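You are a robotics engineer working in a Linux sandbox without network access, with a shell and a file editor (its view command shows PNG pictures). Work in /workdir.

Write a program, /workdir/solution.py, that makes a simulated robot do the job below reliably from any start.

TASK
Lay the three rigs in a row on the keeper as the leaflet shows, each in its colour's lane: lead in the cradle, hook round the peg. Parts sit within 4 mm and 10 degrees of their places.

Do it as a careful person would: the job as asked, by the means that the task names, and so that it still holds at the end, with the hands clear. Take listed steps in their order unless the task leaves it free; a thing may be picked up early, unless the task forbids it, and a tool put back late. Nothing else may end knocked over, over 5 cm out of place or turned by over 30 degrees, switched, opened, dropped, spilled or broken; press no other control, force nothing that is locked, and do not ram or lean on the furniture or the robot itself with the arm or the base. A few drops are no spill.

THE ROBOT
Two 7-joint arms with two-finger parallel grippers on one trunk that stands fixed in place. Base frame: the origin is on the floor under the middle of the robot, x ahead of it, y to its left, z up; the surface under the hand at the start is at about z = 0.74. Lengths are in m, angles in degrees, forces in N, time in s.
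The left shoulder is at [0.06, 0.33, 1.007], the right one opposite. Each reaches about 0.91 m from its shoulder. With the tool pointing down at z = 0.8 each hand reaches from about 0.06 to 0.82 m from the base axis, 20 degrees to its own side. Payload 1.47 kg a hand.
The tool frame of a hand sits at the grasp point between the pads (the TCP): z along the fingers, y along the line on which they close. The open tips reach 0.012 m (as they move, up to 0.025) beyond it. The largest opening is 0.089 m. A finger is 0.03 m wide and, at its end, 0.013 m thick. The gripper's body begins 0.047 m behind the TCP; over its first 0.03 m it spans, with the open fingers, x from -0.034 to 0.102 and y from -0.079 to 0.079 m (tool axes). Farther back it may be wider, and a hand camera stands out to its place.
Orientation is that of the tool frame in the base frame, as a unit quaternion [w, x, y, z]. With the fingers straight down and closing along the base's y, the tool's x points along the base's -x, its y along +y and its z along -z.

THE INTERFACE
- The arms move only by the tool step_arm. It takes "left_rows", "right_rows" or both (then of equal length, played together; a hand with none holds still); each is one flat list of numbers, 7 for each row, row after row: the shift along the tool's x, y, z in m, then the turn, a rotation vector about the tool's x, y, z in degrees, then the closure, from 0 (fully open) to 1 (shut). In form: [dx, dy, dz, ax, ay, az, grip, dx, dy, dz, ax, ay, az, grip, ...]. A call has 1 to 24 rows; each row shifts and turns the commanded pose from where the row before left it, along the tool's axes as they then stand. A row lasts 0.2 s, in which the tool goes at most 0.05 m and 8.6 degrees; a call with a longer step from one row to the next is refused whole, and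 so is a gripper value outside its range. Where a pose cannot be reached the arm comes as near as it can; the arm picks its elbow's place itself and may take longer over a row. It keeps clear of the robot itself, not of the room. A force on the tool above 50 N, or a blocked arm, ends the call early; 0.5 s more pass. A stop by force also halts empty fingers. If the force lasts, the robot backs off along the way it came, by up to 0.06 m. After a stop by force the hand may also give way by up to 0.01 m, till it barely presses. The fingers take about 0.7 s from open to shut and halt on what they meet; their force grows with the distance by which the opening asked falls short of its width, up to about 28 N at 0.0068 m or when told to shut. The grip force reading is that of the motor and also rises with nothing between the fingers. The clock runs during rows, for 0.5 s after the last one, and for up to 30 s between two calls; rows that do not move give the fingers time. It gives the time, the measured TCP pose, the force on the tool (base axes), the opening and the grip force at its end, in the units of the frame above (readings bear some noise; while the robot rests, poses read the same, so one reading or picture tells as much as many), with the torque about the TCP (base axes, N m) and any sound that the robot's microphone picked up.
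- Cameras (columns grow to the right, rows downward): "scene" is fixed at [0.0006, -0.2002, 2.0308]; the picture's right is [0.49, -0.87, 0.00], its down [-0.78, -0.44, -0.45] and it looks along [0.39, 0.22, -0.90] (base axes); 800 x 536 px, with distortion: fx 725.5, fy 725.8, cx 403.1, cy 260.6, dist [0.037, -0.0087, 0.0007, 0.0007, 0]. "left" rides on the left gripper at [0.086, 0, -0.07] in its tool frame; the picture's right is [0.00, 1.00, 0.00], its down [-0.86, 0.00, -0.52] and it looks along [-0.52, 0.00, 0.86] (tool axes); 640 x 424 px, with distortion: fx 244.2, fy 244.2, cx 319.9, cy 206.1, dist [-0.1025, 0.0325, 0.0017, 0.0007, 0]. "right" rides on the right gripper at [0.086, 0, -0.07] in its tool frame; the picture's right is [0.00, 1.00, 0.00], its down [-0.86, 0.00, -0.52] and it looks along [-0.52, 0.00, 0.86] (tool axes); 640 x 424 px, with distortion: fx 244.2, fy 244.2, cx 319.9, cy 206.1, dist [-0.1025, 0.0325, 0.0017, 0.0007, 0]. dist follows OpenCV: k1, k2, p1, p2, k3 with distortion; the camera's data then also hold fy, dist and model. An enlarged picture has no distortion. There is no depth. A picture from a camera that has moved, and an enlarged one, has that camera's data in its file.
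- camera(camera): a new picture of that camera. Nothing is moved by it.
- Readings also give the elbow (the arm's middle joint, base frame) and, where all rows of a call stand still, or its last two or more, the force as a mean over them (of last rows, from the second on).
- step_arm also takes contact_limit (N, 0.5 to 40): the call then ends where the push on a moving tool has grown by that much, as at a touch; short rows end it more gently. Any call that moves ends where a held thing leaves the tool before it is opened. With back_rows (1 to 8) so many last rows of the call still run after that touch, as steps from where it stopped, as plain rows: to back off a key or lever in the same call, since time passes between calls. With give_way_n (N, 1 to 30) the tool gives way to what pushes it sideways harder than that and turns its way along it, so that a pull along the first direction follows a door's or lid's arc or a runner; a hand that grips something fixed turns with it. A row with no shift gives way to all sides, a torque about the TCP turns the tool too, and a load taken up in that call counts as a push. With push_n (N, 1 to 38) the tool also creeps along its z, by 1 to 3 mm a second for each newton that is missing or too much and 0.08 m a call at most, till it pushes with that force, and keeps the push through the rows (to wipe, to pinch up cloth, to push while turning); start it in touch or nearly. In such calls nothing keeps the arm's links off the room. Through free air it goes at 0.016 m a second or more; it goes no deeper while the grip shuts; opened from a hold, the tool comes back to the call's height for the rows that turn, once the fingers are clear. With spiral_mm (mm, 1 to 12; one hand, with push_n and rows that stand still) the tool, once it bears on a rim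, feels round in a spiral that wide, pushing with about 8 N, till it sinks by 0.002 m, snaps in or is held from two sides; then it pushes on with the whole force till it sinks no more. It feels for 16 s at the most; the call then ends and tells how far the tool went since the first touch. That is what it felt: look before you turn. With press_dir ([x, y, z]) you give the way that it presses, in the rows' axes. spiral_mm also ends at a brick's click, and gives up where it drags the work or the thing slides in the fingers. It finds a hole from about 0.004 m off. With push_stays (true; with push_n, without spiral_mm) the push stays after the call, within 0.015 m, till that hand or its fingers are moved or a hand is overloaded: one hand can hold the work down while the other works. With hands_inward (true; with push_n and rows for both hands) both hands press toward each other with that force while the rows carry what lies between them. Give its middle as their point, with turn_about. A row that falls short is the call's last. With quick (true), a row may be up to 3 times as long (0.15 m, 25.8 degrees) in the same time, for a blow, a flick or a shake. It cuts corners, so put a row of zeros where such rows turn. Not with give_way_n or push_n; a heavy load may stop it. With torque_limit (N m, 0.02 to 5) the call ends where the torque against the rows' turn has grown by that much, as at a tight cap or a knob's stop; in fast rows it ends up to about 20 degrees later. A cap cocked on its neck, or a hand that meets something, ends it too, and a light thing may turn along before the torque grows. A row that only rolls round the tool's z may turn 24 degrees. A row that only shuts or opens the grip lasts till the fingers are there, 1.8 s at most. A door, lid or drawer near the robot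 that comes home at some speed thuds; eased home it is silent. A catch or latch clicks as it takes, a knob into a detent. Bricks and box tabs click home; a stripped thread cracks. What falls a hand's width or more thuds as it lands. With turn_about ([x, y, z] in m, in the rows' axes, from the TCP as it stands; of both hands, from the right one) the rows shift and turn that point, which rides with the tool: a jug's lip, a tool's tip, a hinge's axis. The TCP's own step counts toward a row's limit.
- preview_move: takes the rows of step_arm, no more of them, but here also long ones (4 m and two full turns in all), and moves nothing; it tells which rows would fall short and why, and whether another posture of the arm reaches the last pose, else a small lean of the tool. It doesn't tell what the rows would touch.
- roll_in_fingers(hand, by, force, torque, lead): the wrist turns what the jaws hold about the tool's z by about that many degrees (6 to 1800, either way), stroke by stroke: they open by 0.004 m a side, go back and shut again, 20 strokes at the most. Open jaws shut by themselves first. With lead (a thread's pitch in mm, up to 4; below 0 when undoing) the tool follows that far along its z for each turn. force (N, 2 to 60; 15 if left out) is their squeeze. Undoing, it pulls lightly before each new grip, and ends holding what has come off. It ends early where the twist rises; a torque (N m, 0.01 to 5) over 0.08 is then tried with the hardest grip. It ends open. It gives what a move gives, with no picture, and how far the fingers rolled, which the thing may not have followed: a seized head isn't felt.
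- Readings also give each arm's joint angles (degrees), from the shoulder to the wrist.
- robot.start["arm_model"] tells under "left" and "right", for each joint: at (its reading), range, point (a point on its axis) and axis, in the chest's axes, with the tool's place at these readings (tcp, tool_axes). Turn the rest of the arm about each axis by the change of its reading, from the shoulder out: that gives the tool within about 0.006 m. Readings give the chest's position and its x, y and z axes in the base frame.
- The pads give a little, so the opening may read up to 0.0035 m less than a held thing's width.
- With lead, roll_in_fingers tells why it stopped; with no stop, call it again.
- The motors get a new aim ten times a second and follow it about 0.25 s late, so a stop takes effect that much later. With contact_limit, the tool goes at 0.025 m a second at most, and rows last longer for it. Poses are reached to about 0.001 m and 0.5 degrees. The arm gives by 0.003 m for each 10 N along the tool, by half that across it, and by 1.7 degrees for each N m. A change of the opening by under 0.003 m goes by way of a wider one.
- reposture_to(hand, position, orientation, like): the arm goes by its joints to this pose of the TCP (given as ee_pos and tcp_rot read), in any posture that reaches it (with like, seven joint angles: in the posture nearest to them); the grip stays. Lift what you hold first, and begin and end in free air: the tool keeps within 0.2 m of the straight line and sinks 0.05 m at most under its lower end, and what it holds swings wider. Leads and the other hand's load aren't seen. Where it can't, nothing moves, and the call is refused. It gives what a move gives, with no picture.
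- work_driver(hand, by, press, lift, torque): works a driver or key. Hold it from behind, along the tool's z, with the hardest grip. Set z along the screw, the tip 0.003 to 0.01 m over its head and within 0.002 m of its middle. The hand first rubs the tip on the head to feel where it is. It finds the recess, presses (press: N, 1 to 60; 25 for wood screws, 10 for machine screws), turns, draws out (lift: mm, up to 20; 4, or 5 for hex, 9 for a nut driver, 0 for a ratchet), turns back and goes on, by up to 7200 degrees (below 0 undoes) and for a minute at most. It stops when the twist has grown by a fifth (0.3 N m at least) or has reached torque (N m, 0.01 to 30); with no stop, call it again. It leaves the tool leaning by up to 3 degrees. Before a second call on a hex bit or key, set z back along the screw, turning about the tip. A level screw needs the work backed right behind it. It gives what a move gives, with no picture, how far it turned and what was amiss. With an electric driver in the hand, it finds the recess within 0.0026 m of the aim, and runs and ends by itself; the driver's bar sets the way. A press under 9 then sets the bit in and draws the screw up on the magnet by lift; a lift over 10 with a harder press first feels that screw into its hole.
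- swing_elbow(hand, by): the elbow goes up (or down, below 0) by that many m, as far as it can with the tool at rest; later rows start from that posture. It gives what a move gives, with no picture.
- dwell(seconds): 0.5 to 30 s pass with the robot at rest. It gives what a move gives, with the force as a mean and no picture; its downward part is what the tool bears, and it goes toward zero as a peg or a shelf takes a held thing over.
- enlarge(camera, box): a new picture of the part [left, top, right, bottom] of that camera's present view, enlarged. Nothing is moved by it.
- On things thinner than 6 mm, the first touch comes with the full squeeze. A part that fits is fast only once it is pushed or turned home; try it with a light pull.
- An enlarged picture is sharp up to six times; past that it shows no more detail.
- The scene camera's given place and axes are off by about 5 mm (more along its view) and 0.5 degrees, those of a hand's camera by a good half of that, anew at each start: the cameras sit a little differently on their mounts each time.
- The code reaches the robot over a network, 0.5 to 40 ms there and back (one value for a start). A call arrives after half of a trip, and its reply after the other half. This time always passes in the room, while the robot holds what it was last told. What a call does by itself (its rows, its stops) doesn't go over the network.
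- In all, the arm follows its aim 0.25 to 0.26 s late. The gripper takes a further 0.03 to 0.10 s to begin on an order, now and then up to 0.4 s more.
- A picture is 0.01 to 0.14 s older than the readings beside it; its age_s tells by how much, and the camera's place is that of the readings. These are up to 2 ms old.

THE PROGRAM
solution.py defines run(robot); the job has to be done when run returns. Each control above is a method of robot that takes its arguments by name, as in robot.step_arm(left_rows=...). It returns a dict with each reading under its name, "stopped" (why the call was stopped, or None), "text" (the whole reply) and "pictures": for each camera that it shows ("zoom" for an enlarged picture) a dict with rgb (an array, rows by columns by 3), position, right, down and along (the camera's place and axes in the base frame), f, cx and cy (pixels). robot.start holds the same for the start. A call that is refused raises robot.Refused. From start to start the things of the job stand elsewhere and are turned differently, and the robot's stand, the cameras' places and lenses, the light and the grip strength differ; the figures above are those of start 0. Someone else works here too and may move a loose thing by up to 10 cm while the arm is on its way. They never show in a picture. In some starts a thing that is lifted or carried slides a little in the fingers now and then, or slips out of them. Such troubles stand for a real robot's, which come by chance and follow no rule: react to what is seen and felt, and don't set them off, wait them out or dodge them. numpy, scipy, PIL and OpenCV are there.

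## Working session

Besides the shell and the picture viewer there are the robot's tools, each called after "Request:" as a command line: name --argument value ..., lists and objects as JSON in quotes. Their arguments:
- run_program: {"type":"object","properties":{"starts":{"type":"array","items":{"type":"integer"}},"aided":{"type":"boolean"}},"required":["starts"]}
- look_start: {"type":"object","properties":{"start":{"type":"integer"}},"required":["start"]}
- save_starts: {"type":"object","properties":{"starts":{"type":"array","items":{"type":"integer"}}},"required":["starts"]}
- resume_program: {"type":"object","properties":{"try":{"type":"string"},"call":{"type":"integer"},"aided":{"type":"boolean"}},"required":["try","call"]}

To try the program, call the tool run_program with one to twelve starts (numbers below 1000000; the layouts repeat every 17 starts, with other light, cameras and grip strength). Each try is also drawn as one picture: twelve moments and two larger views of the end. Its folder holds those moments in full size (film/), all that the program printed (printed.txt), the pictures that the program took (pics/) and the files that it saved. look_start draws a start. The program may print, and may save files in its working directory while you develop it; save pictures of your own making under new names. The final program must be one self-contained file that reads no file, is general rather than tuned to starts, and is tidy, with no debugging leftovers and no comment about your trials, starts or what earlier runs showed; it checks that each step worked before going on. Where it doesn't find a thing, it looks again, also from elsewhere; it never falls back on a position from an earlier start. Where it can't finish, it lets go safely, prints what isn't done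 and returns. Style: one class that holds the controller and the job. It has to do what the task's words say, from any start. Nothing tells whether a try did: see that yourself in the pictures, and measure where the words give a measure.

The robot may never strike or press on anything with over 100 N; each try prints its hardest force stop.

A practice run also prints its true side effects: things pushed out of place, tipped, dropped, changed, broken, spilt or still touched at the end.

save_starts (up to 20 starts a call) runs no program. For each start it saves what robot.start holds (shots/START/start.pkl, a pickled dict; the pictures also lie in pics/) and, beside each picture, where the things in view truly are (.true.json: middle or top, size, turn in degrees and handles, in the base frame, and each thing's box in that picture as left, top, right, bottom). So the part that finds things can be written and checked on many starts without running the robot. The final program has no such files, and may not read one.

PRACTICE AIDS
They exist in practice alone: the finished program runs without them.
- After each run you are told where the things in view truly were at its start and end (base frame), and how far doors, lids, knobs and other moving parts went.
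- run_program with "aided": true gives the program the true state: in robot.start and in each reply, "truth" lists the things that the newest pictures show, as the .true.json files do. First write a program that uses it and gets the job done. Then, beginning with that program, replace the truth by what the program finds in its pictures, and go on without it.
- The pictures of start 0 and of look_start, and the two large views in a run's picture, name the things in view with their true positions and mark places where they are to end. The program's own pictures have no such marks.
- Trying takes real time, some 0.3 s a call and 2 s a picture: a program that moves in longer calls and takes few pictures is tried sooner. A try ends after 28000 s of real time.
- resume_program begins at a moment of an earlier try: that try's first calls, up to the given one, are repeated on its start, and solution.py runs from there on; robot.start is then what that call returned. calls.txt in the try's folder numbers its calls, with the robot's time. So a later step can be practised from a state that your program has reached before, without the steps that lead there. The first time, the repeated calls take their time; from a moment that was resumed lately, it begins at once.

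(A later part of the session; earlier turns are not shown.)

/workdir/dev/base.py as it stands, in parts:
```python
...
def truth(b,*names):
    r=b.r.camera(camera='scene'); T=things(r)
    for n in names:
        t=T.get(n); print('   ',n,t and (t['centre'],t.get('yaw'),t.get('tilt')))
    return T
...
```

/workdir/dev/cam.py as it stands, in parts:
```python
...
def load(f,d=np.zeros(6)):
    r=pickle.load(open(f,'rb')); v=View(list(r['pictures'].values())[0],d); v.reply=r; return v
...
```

View /workdir/pics/a.png

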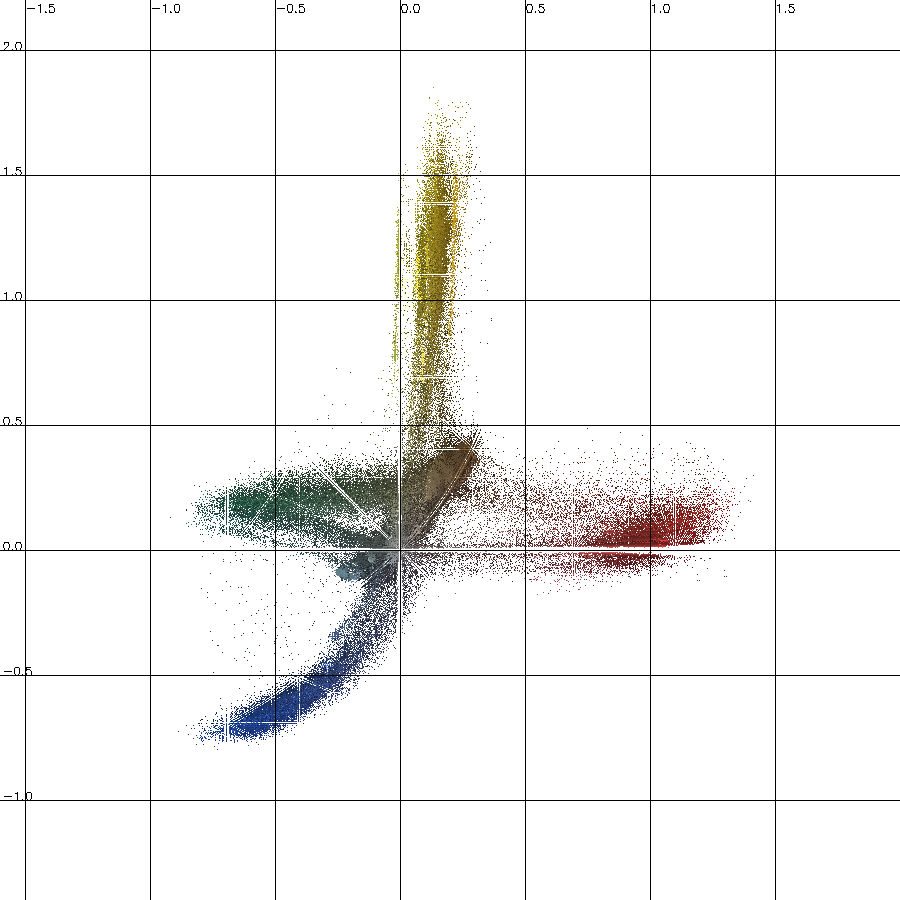

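```bash
cd /workdir; ls; ls dev runs data data/s0; cat dev/base.py; cat dev/cam.py; cat dev/mont.py; cat /tmp/cal.py
```

```text
data
dev
pics
runs
shots
solution.py
start0
data:
s0
s1
s10
s11
s12
s13
s14
s15
s16
s2
s3
s4
s5
s6
s7
s8
s9

data/s0:
blue_hook0.pkl
blue_hook0.png
blue_hook1.pkl
blue_hook1.png
blue_lead0.pkl
blue_lead0.png
blue_lead1.pkl
blue_lead1.png
calls.txt
film
film.png
k0.pkl
k0.png
k1.pkl
k1.png
k2.pkl
k2.png
ov.pkl
ov.png
ov2.pkl
ov2.png
ovz.pkl
ovz.png
pics
printed.txt
red_hook0.pkl
red_hook0.png
red_hook1.pkl
red_hook1.png
red_lead0.pkl
red_lead0.png
red_lead1.pkl
red_lead1.png
solution.py
truth.pkl
yellow_hook0.pkl
yellow_hook0.png
yellow_hook1.pkl
yellow_hook1.png
yellow_lead0.pkl
yellow_lead0.png
yellow_lead1.pkl
yellow_lead1.png

dev:
base.py
cam.py
mont.py

runs:
002_start1
003_start1
004_start4
005_start0
005_start1
005_start2
005_start3
005_start4
005_start5
005_start6
005_start7
005_start8
006_start10
006_start11
006_start12
006_start13
006_start14
006_start15
006_start16
006_start9
007_start2
import numpy as np, cv2, pickle
from scipy.spatial.transform import Rotation as Rot

def qrot(q): return Rot.from_quat([q[1],q[2],q[3],q[0]]).as_matrix()
DOWN=np.diag([-1.,1.,-1.])
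def Rz(a): return Rot.from_euler('z',a,degrees=True).as_matrix()
def Ry(a): return Rot.from_euler('y',a,degrees=True).as_matrix()
def Rx(a): return Rot.from_euler('x',a,degrees=True).as_matrix()
class B:
    def __init__(s,robot):
        s.r=robot; s.last=robot.start; s.grip={'left':0.,'right':0.}
        s.cmd={h:s.pose(h) for h in s.grip}; s.n=0
    def pose(s,h): return np.array(s.last[h+'_ee_pos']),qrot(s.last[h+'_tcp_rot'])
    def rows(s,h,p,R,g=None,step=0.045,ang=8):
        p0,R0=s.cmd[h]; p=np.array(p,float)
        rv=Rot.from_matrix(R0.T@R).as_rotvec(degrees=True)
        n=max(1,int(np.ceil(max(np.linalg.norm(p-p0)/step,np.linalg.norm(rv)/ang))))
        out=[];Rc=R0
        g=s.grip[h] if g is None else g
        for i in range(n):
            out.append(list(Rc.T@(p-p0)/n)+list(rv/n)+[g]); Rc=Rc@Rot.from_rotvec(rv/n,degrees=True).as_matrix()
        return out
    def move(s,h,p,R,g=None,step=0.045,ang=8,**kw):
        rows=s.rows(h,p,R,g,step,ang)
        if g is not None: s.grip[h]=g
        for i in range(0,len(rows),24):
            s.last=s.r.step_arm(**{h+'_rows':[float(v) for r in rows[i:i+24] for v in r]},**kw)
            if s.last['stopped']: print('stopped',s.last['stopped']); break
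        s.cmd[h]=(np.array(p,float),R)
        pp,RR=s.pose(h)
        if np.linalg.norm(pp-p)>0.003: print('short',h,pp,p); s.cmd[h]=(pp,RR)
        return s.last
    def snap(s,cam,name,box=None):
        r=s.r.camera(camera=cam) if box is None else s.r.enlarge(camera=cam,box=box)
        pic=list(r['pictures'].values())[0]
        cv2.imwrite(name+'.png',pic['rgb'][...,::-1]); pickle.dump(r,open(name+'.pkl','wb'))
        return pic

class Kin:
    def __init__(s,start,h):
        m=start['arm_model'][h]; s.q0=np.array(m['at']); s.rng=np.array(m['range'])
        c=np.array(start['chest position'])
        s.pt=np.array(m['point'])+c; s.ax=np.array(m['axis']); s.ax/=np.linalg.norm(s.ax,axis=1)[:,None]
        s.tcp=np.array(m['tcp'])+c; s.R=np.array(m['tool_axes']).T
    def fk(s,q):
        R=np.eye(3);t=np.zeros(3);pts=[]
        for i in range(7):
            pts.append(R@s.pt[i]+t)
            Ri=Rot.from_rotvec(s.ax[i]*(q[i]-s.q0[i]),degrees=True).as_matrix()
            t=t+R@(s.pt[i]-Ri@s.pt[i]); R=R@Ri
        return R@s.tcp+t,R@s.R,np.array(pts)

def quat(R):
    x,y,z,w=Rot.from_matrix(R).as_quat(); return [float(w),float(x),float(y),float(z)]
def tool(yaw,tilt=0):
    "tool x heading yaw; tilt>0 swings the fingers toward tool +x (camera looks more downward)"
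    return Rz(yaw)@np.diag([1.,-1.,-1.])@Ry(tilt)
def ik(k,h,p,R,j7hint=0):
    from scipy.optimize import least_squares
    sg=1 if h=='right' else -1
    w=np.array(p)-0.247*R[:,2]-k.pt[0]
    hd=np.degrees(np.arctan2(w[1],w[0])); yaw=np.degrees(np.arctan2(R[1,0],R[0,0]))
    j7=(sg*(hd-yaw)+180)%360-180
    q=np.array([sg*hd,10,0,110,0,60,j7])
    def res(x):
        qq=np.insert(x,2,0); pp,RR,_=k.fk(qq)
        return np.r_[(pp-p)*10,Rot.from_matrix(RR@R.T).as_rotvec()]
    r=least_squares(res,np.delete(q,2),x_scale=50)
    return np.insert(r.x,2,0),np.abs(r.fun).max()
def repost(b,h,p,R):
    k=Kin(b.r.start,h); q,e=ik(k,h,p,R); print('like',q.round(1),e)
    b.last=b.r.reposture_to(hand=h,position=[float(v) for v in p],orientation=quat(R),like=[float(v) for v in q])
    b.cmd[h]=(np.array(p,float),R); print(b.last['stopped'],b.last['clock'],b.last[h+'_ee_pos'],b.last[h+'_joint angles'])
def say(b,h): print(b.last['clock'],b.last[h+'_ee_pos'],b.last[h+'_tcp_rot'],b.last[h+'_joint angles'],b.last[h+'_elbow'],b.last[h+'_contact_force'],b.last[h+'_width'])
SH={'left':np.array([.06,.33]),'right':np.array([.06,-.33])}
def heading(h,p): d=np.array(p[:2])-SH[h]; return np.degrees(np.arctan2(d[1],d[0]))
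def things(r): 
    t=r['truth']; t=t['things'] if isinstance(t,dict) else t
    return {x['name']:x for x in t}
CAMP=np.array([.086,0,-.07]); CAMR=np.array([[0,1,0],[-.857,0,-.515],[-.515,0,.857]]).T
def zbox(b,h,P,half):
    p,R=b.pose(h); q=(np.array(P)-(p+R@CAMP))@(R@CAMR); x,y=q[:2]/q[2]; r2=x*x+y*y; k=1-.1025*r2+.0325*r2*r2
    u,v=320+244*x*k,206+244*y*k; hh=max(36,244*half/q[2]); w=hh*640/424
    u=np.clip(u,w,640-w); v=np.clip(v,hh,424-hh)
    return [int(u-w),int(v-hh),int(u+w),int(v+hh)]
def glide(b,h,p,R=None,g=None,speed=0.12,turn=35,settle=2,**kw):
    p0,R0=b.cmd[h]; R=R0 if R is None else R; p=np.array(p,float)
    rv=Rot.from_matrix(R0.T@R).as_rotvec(degrees=True)
    n=max(2,int(np.ceil(max(np.linalg.norm(p-p0)/speed,np.linalg.norm(rv)/turn)*1.57/0.2)))
    s=(1-np.cos(np.linspace(0,np.pi,n+1)))/2; rows=[]; Rc=R0
    if g is not None: b.grip[h]=g
    for ds in list(np.diff(s))+[0]*settle:
        rows.append(list(Rc.T@(p-p0)*ds)+list(rv*ds)+[b.grip[h]]); Rc=Rc@Rot.from_rotvec(rv*ds,degrees=True).as_matrix()
    b.cmd[h]=(p,R)
    for i in range(0,len(rows),24):
        b.last=b.r.step_arm(**{h+'_rows':[float(v) for r in rows[i:i+24] for v in r]},**kw)
        if b.last['stopped']: print('stopped',b.last['stopped']); b.cmd[h]=b.pose(h); break
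def grip(b,h,g):
    b.grip[h]=g; b.last=b.r.step_arm(**{h+'_rows':[0,0,0,0,0,0,g]*1+[0,0,0,0,0,0,g]*2})
def rep(b,h,p,R):
    k=Kin(b.r.start,h); q,e=ik(k,h,p,R)
    b.last=b.r.reposture_to(hand=h,position=[float(v) for v in p],orientation=quat(R),like=[float(v) for v in q]); b.cmd[h]=(np.array(p,float),R)
def truth(b,*names):
    r=b.r.camera(camera='scene'); T=things(r)
    for n in names:
        t=T.get(n); print('   ',n,t and (t['centre'],t.get('yaw'),t.get('tilt')))
    return T
def bead_of(t):
    a=np.radians(t['yaw']); c=np.array(t['centre'])
    return c+0.0165*np.array([np.cos(a),np.sin(a),0])-0.0093*np.array([-np.sin(a),np.cos(a),0])+[0,0,0.002]
import numpy as np, cv2, pickle
from scipy.spatial.transform import Rotation as Rot
from scipy.optimize import least_squares
np.set_printoptions(precision=4,suppress=True,linewidth=160)
class View:
    def __init__(s,pic,d=np.zeros(6)):
        s.pic=pic; s.rgb=pic['rgb']
        R=np.array([pic['right'],pic['down'],pic['along']]).T
        u,_,vt=np.linalg.svd(R); s.R0=u@vt; s.p0=np.array(pic['position'])
        s.f=np.array([pic['f'],pic.get('fy',pic['f'])]); s.c=np.array([pic['cx'],pic['cy']]); s.dist=np.array(pic.get('dist',np.zeros(5)),float)
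        s.set(d)
    def set(s,d):
        s.p=s.p0+s.R0@d[:3]; s.R=s.R0@Rot.from_rotvec(d[3:6]).as_matrix()
    def proj(s,P):
        q=(np.asarray(P)-s.p)@s.R; z=np.maximum(q[...,2],1e-3); x=q[...,0]/z; y=q[...,1]/z
        k1,k2,p1,p2,k3=s.dist; r2=x*x+y*y; k=1+r2*(k1+r2*(k2+r2*k3))
        return np.stack([x*k+2*p1*x*y+p2*(r2+2*x*x),y*k+p1*(r2+2*y*y)+2*p2*x*y],-1)*s.f+s.c
    def norm(s,uv):
        uv=np.asarray(uv,float).reshape(-1,1,2)
        K=np.array([[s.f[0],0,s.c[0]],[0,s.f[1],s.c[1]],[0,0,1]])
        n=cv2.undistortPointsIter(uv,K,s.dist,None,None,(3,30,1e-9)).reshape(-1,2)
        return np.c_[n,np.ones(len(n))]
    def hit(s,uv,z):
        d=s.norm(uv)@s.R.T; return s.p+d*((z-s.p[2])/d[:,2])[:,None]
    def ortho(s,c,half,z,res):
        # rows: -x down ; cols: -y right
        xs=c[0]+half[0]-np.arange(int(2*half[0]/res))*res; ys=c[1]+half[1]-np.arange(int(2*half[1]/res))*res
        X,Y=np.meshgrid(xs,ys,indexing='ij'); uv=s.proj(np.stack([X,Y,X*0+z],-1)).astype(np.float32)
        return cv2.remap(s.rgb,uv[...,0],uv[...,1],cv2.INTER_CUBIC)
def load(f,d=np.zeros(6)):
    r=pickle.load(open(f,'rb')); v=View(list(r['pictures'].values())[0],d); v.reply=r; return v
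def gridded(v,c,half,z,res,gain=1.4,step=0.01):
    im=cv2.convertScaleAbs(v.ortho(c,half,z,res)[...,::-1],alpha=gain); ov=im.copy()
    for k in range(-30,31):
        r=int(round((half[0]-k*step)/res)); cc=int(round((half[1]-k*step)/res))
        cv2.line(ov,(0,r),(im.shape[1],r),(0,255,0),1); cv2.line(ov,(cc,0),(cc,im.shape[0]),(0,255,0),1)
        cv2.putText(ov,f'{k*step*1000:.0f}',(2,r-2),0,0.45,(255,0,255),1); cv2.putText(ov,f'{k*step*1000:.0f}',(cc+2,12),0,0.45,(255,0,255),1)
    return cv2.addWeighted(im,0.55,ov,0.45,0)
import cv2,numpy as np,sys
def mont(files,out,cols=3,size=(640,424),gain=1.0,label=True):
    ims=[]
    for f in files:
        im=cv2.imread(f) if isinstance(f,str) else f
        im=cv2.convertScaleAbs(cv2.resize(im,size,interpolation=cv2.INTER_AREA),alpha=gain)
        if label and isinstance(f,str): cv2.putText(im,f[-34:],(4,14),0,0.45,(0,255,255),1)
        ims.append(im)
    while len(ims)%cols: ims.append(ims[0]*0)
    cv2.imwrite(out,np.vstack([np.hstack(ims[i:i+cols]) for i in range(0,len(ims),cols)]))
if __name__=='__main__':
    cols=int(sys.argv[2]); w=min(800,1920//cols)
    mont(sys.argv[3:],sys.argv[1],cols,(w,int(w*424/640)),1.3)
import sys; sys.path.insert(0,'/workdir/dev')
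from cam import *
from scipy import ndimage as ndi
names='k1 k2 k2z k3 k3z k4 k4z k5 k5z k6 k6z k7'.split()
V=[load(f'/workdir/runs/004_start4/{n}.pkl') for n in names]
def chroma(rgb):
    f=rgb.astype(np.float32); r,g,b=f[...,0],f[...,1],f[...,2]
    return [r-(g+b)/2,(r+g)/2-b,b-(r+g)/2]
# params: d(6), z, x0, pitch, halfw, y0,y1, yaw
def edges(par):
    z,x0,pitch,hw,y0,y1,yaw=par[6:13]; out=[]
    for i in range(3):
        xc=(i-1)*pitch; P=[];N=[]
        for t in np.linspace(y0+.003,y1-.003,30):
            for sgn in(-1,1): P.append([xc+sgn*hw,t]);N.append([sgn,0])
        for t in np.linspace(-hw*.6,hw*.6,8):
            P.append([xc+t,y0]);N.append([0,-1]);P.append([xc+t,y1]);N.append([0,1])
        R=np.array([[np.cos(yaw),-np.sin(yaw)],[np.sin(yaw),np.cos(yaw)]])
        P=np.array(P)@R.T+[0.36+x0,-0.28];N=np.array(N)@R.T
        out.append((np.c_[P,np.full(len(P),z)],np.c_[N,np.zeros(len(N))]))
    return out
par=np.r_[np.zeros(6),0.75,-0.005,0.055,0.007,-0.085,0.075,0]
for it,span in enumerate([0.012,0.008,0.004,0.003,0.003]):
    obs=[]
    for v in V:
        v.set(par[:6]); ch=chroma(v.rgb); o=[]
        for i,(P,N) in enumerate(edges(par)):
            t=np.linspace(-span,span,61); Q=P[:,None]+t[None,:,None]*N[:,None]; uv=v.proj(Q)
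            ok=(uv.min(1)>2).all(1)&(uv.max(1)<np.array(v.rgb.shape[1::-1])-3).all(1)&(((P-v.p)@v.R)[:,2]>0.03)
            s=ndi.map_coordinates(ch[i],[uv[...,1],uv[...,0]],order=1)
            hi=s[:,:30].max(1); lo=s[:,-5:].mean(1); ok&=(hi>50)&(lo<20)
            lum=ndi.map_coordinates(v.rgb.mean(2),[uv[:,-1,1],uv[:,-1,0]],order=1); ok&=lum>80
            m=(hi+lo)/2; k=60-np.argmax(s[:,::-1]>m[:,None],1); k=np.clip(k,0,59); a=np.arange(len(k))
            fr=(s[a,k]-m)/np.maximum(s[a,k]-s[a,k+1],1e-6)
            e=uv[a,k]+fr[:,None]*(uv[a,k+1]-uv[a,k])
            o.append((ok,v.norm(e)))
        obs.append(o)
    def res(p,split=False):
        E=edges(p);out=[]
        for v,o in zip(V,obs):
            v.set(p[:6]); rr=[]
            for (P,N),(ok,n) in zip(E,o):
                d=n@v.R.T; H=v.p+d*((p[6]-v.p[2])/d[:,2])[:,None]
                rr.append((((H-P)*N).sum(1))[ok]*1000)
            out.append(np.concatenate(rr))
        return out if split else np.concatenate(out)
    r=least_squares(res,par,loss='soft_l1',f_scale=0.2,x_scale=0.001); par=r.x
    print(par[:3]*1000,np.degrees(par[3:6]),par[6:],np.median(np.abs(r.fun)))
print([(n,len(x),round(float(np.median(np.abs(x))),2)) for n,x in zip(names,res(par,True)) if len(x)])
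np.save('/workdir/runs/004_start4/d.npy',par[:6])
```

View /workdir/start0/pics/000_scene.png

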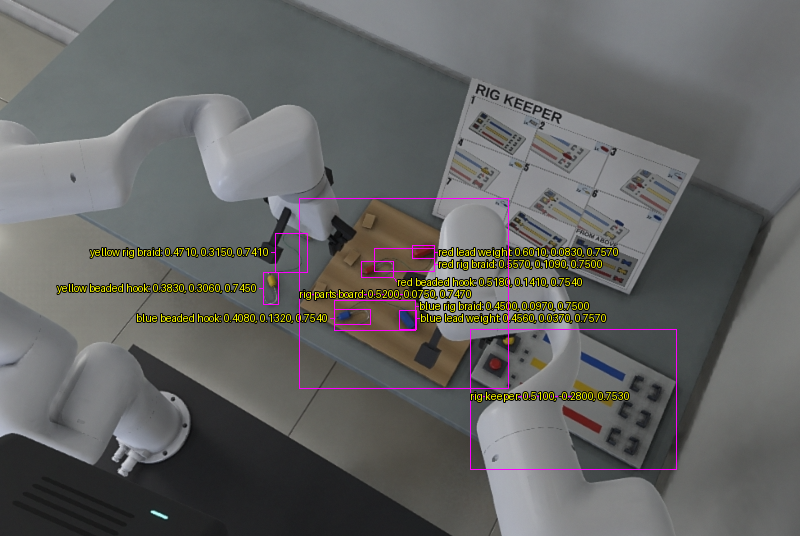

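```bash
cd /workdir; ls runs/007_start2 runs/002_start1 runs/003_start1 runs/004_start4; python3 dev/mont.py /tmp/m.png 3 runs/007_start2/{pre,held,hang,laid,heldlead,leadin,held2,over,hookin}.png; python3 -c "
import pickle
r=pickle.load(open('data/s0/truth.pkl','rb'))
t=r['truth'] if 'truth' in r else r
import pprint; pprint.pprint(t,width=200,compact=True)
" | head -80
```

```text
runs/002_start1:
pics

runs/003_start1:
calls.txt
cradle.pkl
cradle.png
cradlez.pkl
cradlez.png
film
film.png
hook.pkl
hook.png
hookz.pkl
hookz.png
keeper.pkl
keeper.png
lead.pkl
lead.png
leadz.pkl
leadz.png
leaf.pkl
leaf.png
leafs.pkl
leafs.png
leafz.pkl
leafz.png
peg.pkl
peg.png
pegz.pkl
pegz.png
pics
printed.txt
solution.py

runs/004_start4:
calls.txt
d.npy
film
film.png
k1.pkl
k1.png
k2.pkl
k2.png
k2z.pkl
k2z.png
k3.pkl
k3.png
k3z.pkl
k3z.png
k4.pkl
k4.png
k4z.pkl
k4z.png
k5.pkl
k5.png
k5z.pkl
k5z.png
k6.pkl
k6.png
k6z.pkl
k6z.png
k7.pkl
k7.png
leaf.pkl
leaf.png
leaf00.pkl
leaf00.png
leaf01.pkl
leaf01.png
leaf02.pkl
leaf02.png
leaf10.pkl
leaf10.png
leaf11.pkl
leaf11.png
leaf12.pkl
leaf12.png
leaf20.pkl
leaf20.png
leaf21.pkl
leaf21.png
leaf22.pkl
leaf22.png
pics
printed.txt
solution.py

runs/007_start2:
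calls.txt
end.pkl
end.png
film
film.png
hang.pkl
hang.png
held.pkl
held.png
held2.pkl
held2.png
heldlead.pkl
heldlead.png
hookdown.pkl
hookdown.png
hookin.pkl
hookin.png
laid.pkl
laid.png
laid2.pkl
laid2.png
leaddown.pkl
leaddown.png
leadin.pkl
leadin.png
over.pkl
over.png
pics
pre.pkl
pre.png
pre2.pkl
pre2.png
printed.txt
solution.py
{'blue beaded hook': {'centre': [0.408, 0.132, 0.754], 'foot_top_z': [0.743, 0.764], 'name': 'blue beaded hook', 'size': [0.067, 0.033, 0.014], 'tilt': 13, 'yaw': 141.0},
 'blue lead weight': {'centre': [0.456, 0.037, 0.757], 'foot_top_z': [0.749, 0.765], 'name': 'blue lead weight', 'size': [0.045, 0.018, 0.016], 'tilt': 0, 'yaw': 64.0},
 'blue rig braid': {'centre': [0.45, 0.097, 0.75], 'corners': [[0.388, 0.16, 0.756], [0.446, 0.016, 0.757], [0.472, 0.039, 0.75], [0.432, 0.144, 0.75]], 'name': 'blue rig braid', 'top_z': 0.757},
 'red beaded hook': {'centre': [0.518, 0.141, 0.754], 'foot_top_z': [0.743, 0.764], 'name': 'red beaded hook', 'size': [0.067, 0.033, 0.014], 'tilt': 13, 'yaw': 152.0},
 'red lead weight': {'centre': [0.601, 0.083, 0.757], 'foot_top_z': [0.749, 0.765], 'name': 'red lead weight', 'size': [0.045, 0.018, 0.016], 'tilt': 0, 'yaw': 146.0},
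 'red rig braid': {'centre': [0.557, 0.109, 0.75], 'corners': [[0.492, 0.165, 0.756], [0.58, 0.061, 0.75], [0.62, 0.07, 0.757], [0.492, 0.165, 0.756]], 'name': 'red rig braid', 'top_z': 0.757},
 'rig keeper': {'centre': [0.51, -0.28, 0.753], 'foot_top_z': [0.74, 0.767], 'name': 'rig keeper', 'size': [0.33, 0.18, 0.027], 'tilt': 0, 'yaw': -90.0},
 'rig parts board': {'centre': [0.52, 0.075, 0.747], 'foot_top_z': [0.74, 0.755], 'name': 'rig parts board', 'size': [0.32, 0.28, 0.015], 'tilt': 0, 'yaw': -90.0},
 'yellow beaded hook': {'centre': [0.383, 0.306, 0.745], 'foot_top_z': [0.734, 0.755], 'name': 'yellow beaded hook', 'size': [0.067, 0.033, 0.014], 'tilt': 13, 'yaw': 51.0},
 'yellow lead weight': {'centre': [0.532, 0.302, 0.748], 'foot_top_z': [0.74, 0.756], 'name': 'yellow lead weight', 'size': [0.045, 0.018, 0.016], 'tilt': 0, 'yaw': 0.0},
 'yellow rig braid': {'centre': [0.471, 0.315, 0.741],
                      'corners': [[0.411, 0.326, 0.747], [0.449, 0.285, 0.741], [0.509, 0.302, 0.748], [0.501, 0.348, 0.741]],
                      'name': 'yellow rig braid',
                      'top_z': 0.748}}
```

View /tmp/m.png

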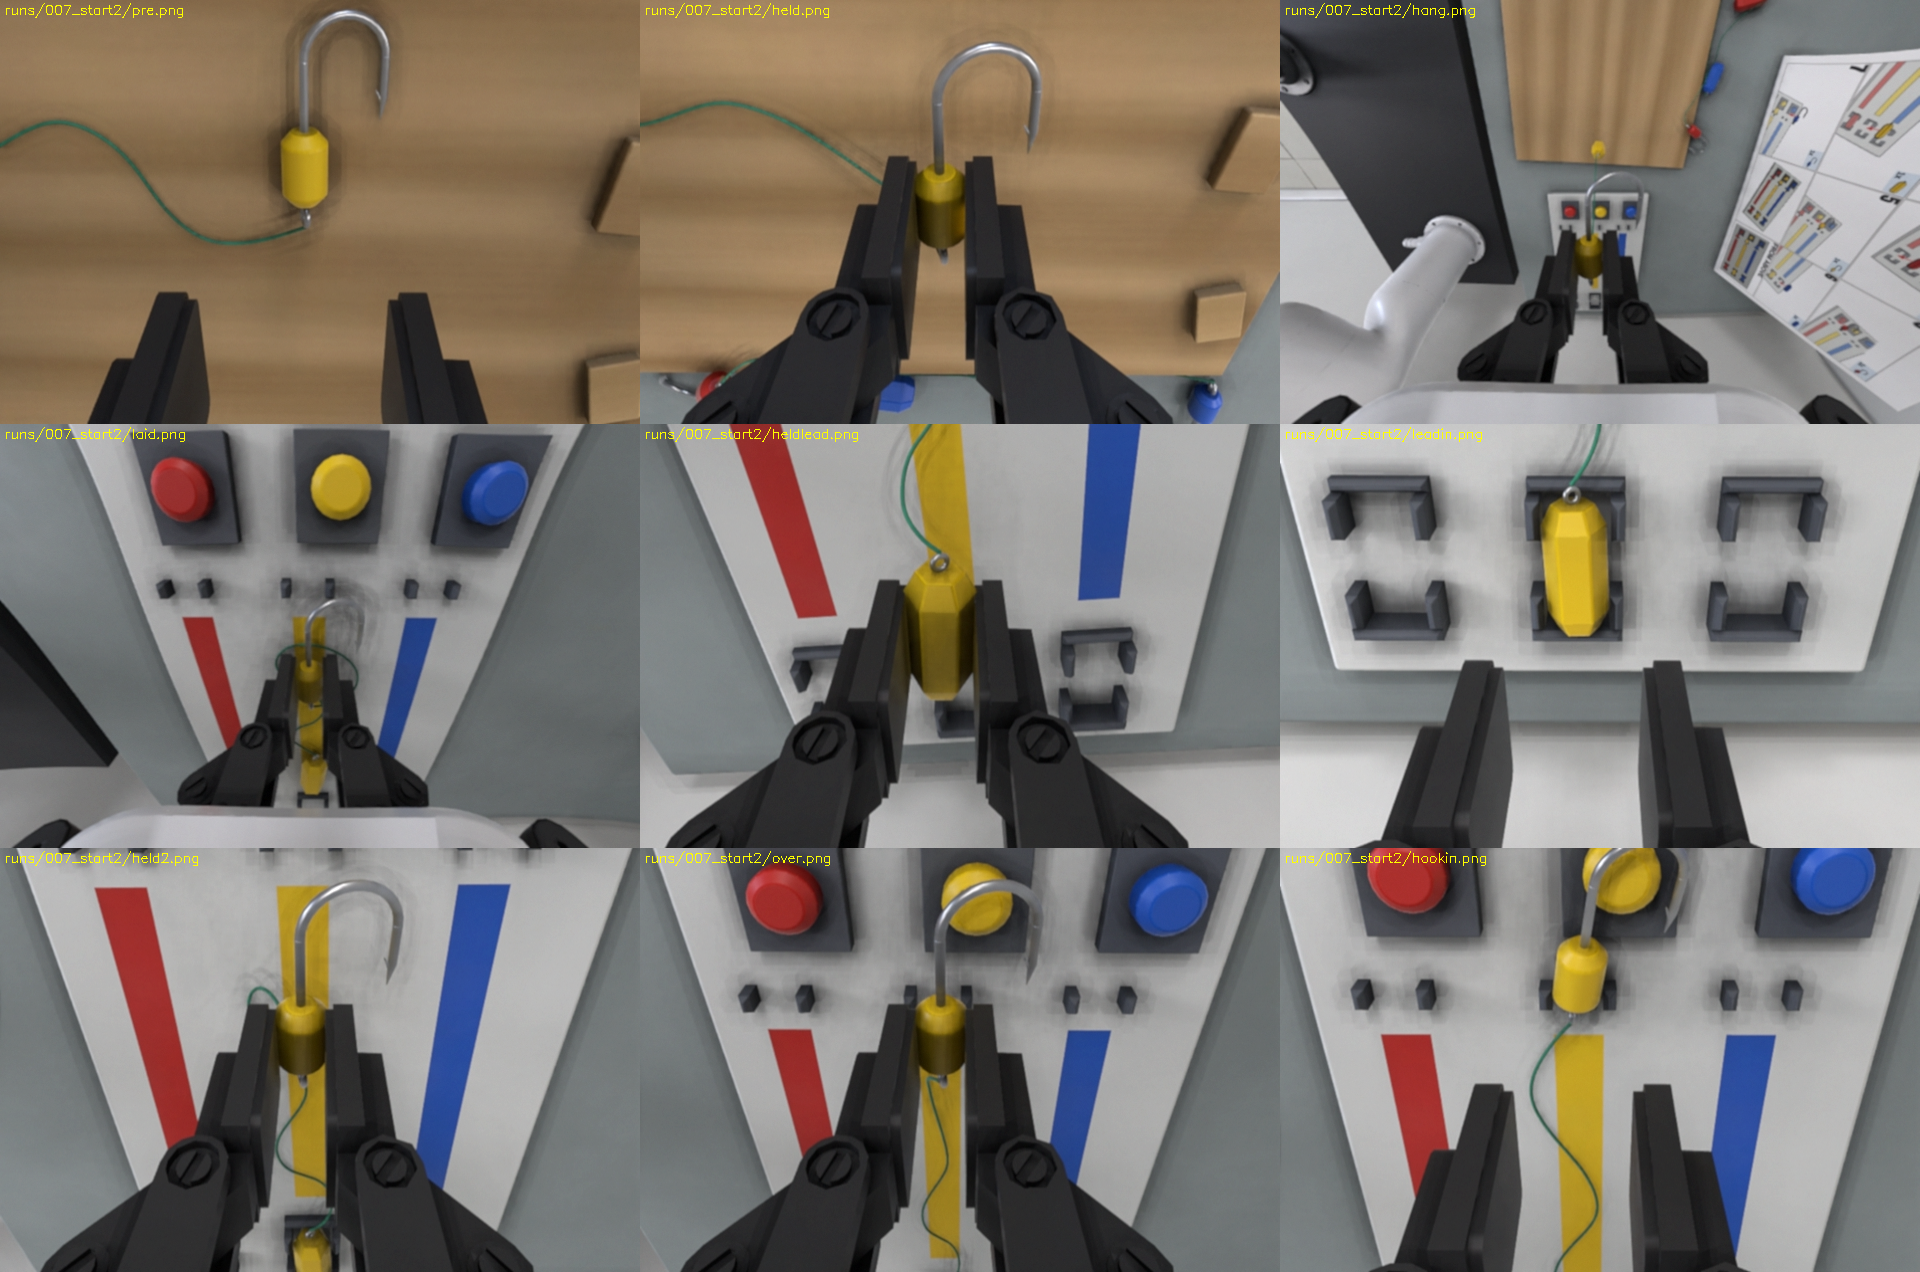

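```bash
cd /workdir; python3 dev/mont.py /tmp/m.png 3 runs/004_start4/leaf{00,01,02,10,11,12,20,21,22}.png; python3 dev/mont.py /tmp/m2.png 3 data/s{1,2,3,8,9,11,12,13,15}/ovz.png
```

```text
(no output)
```

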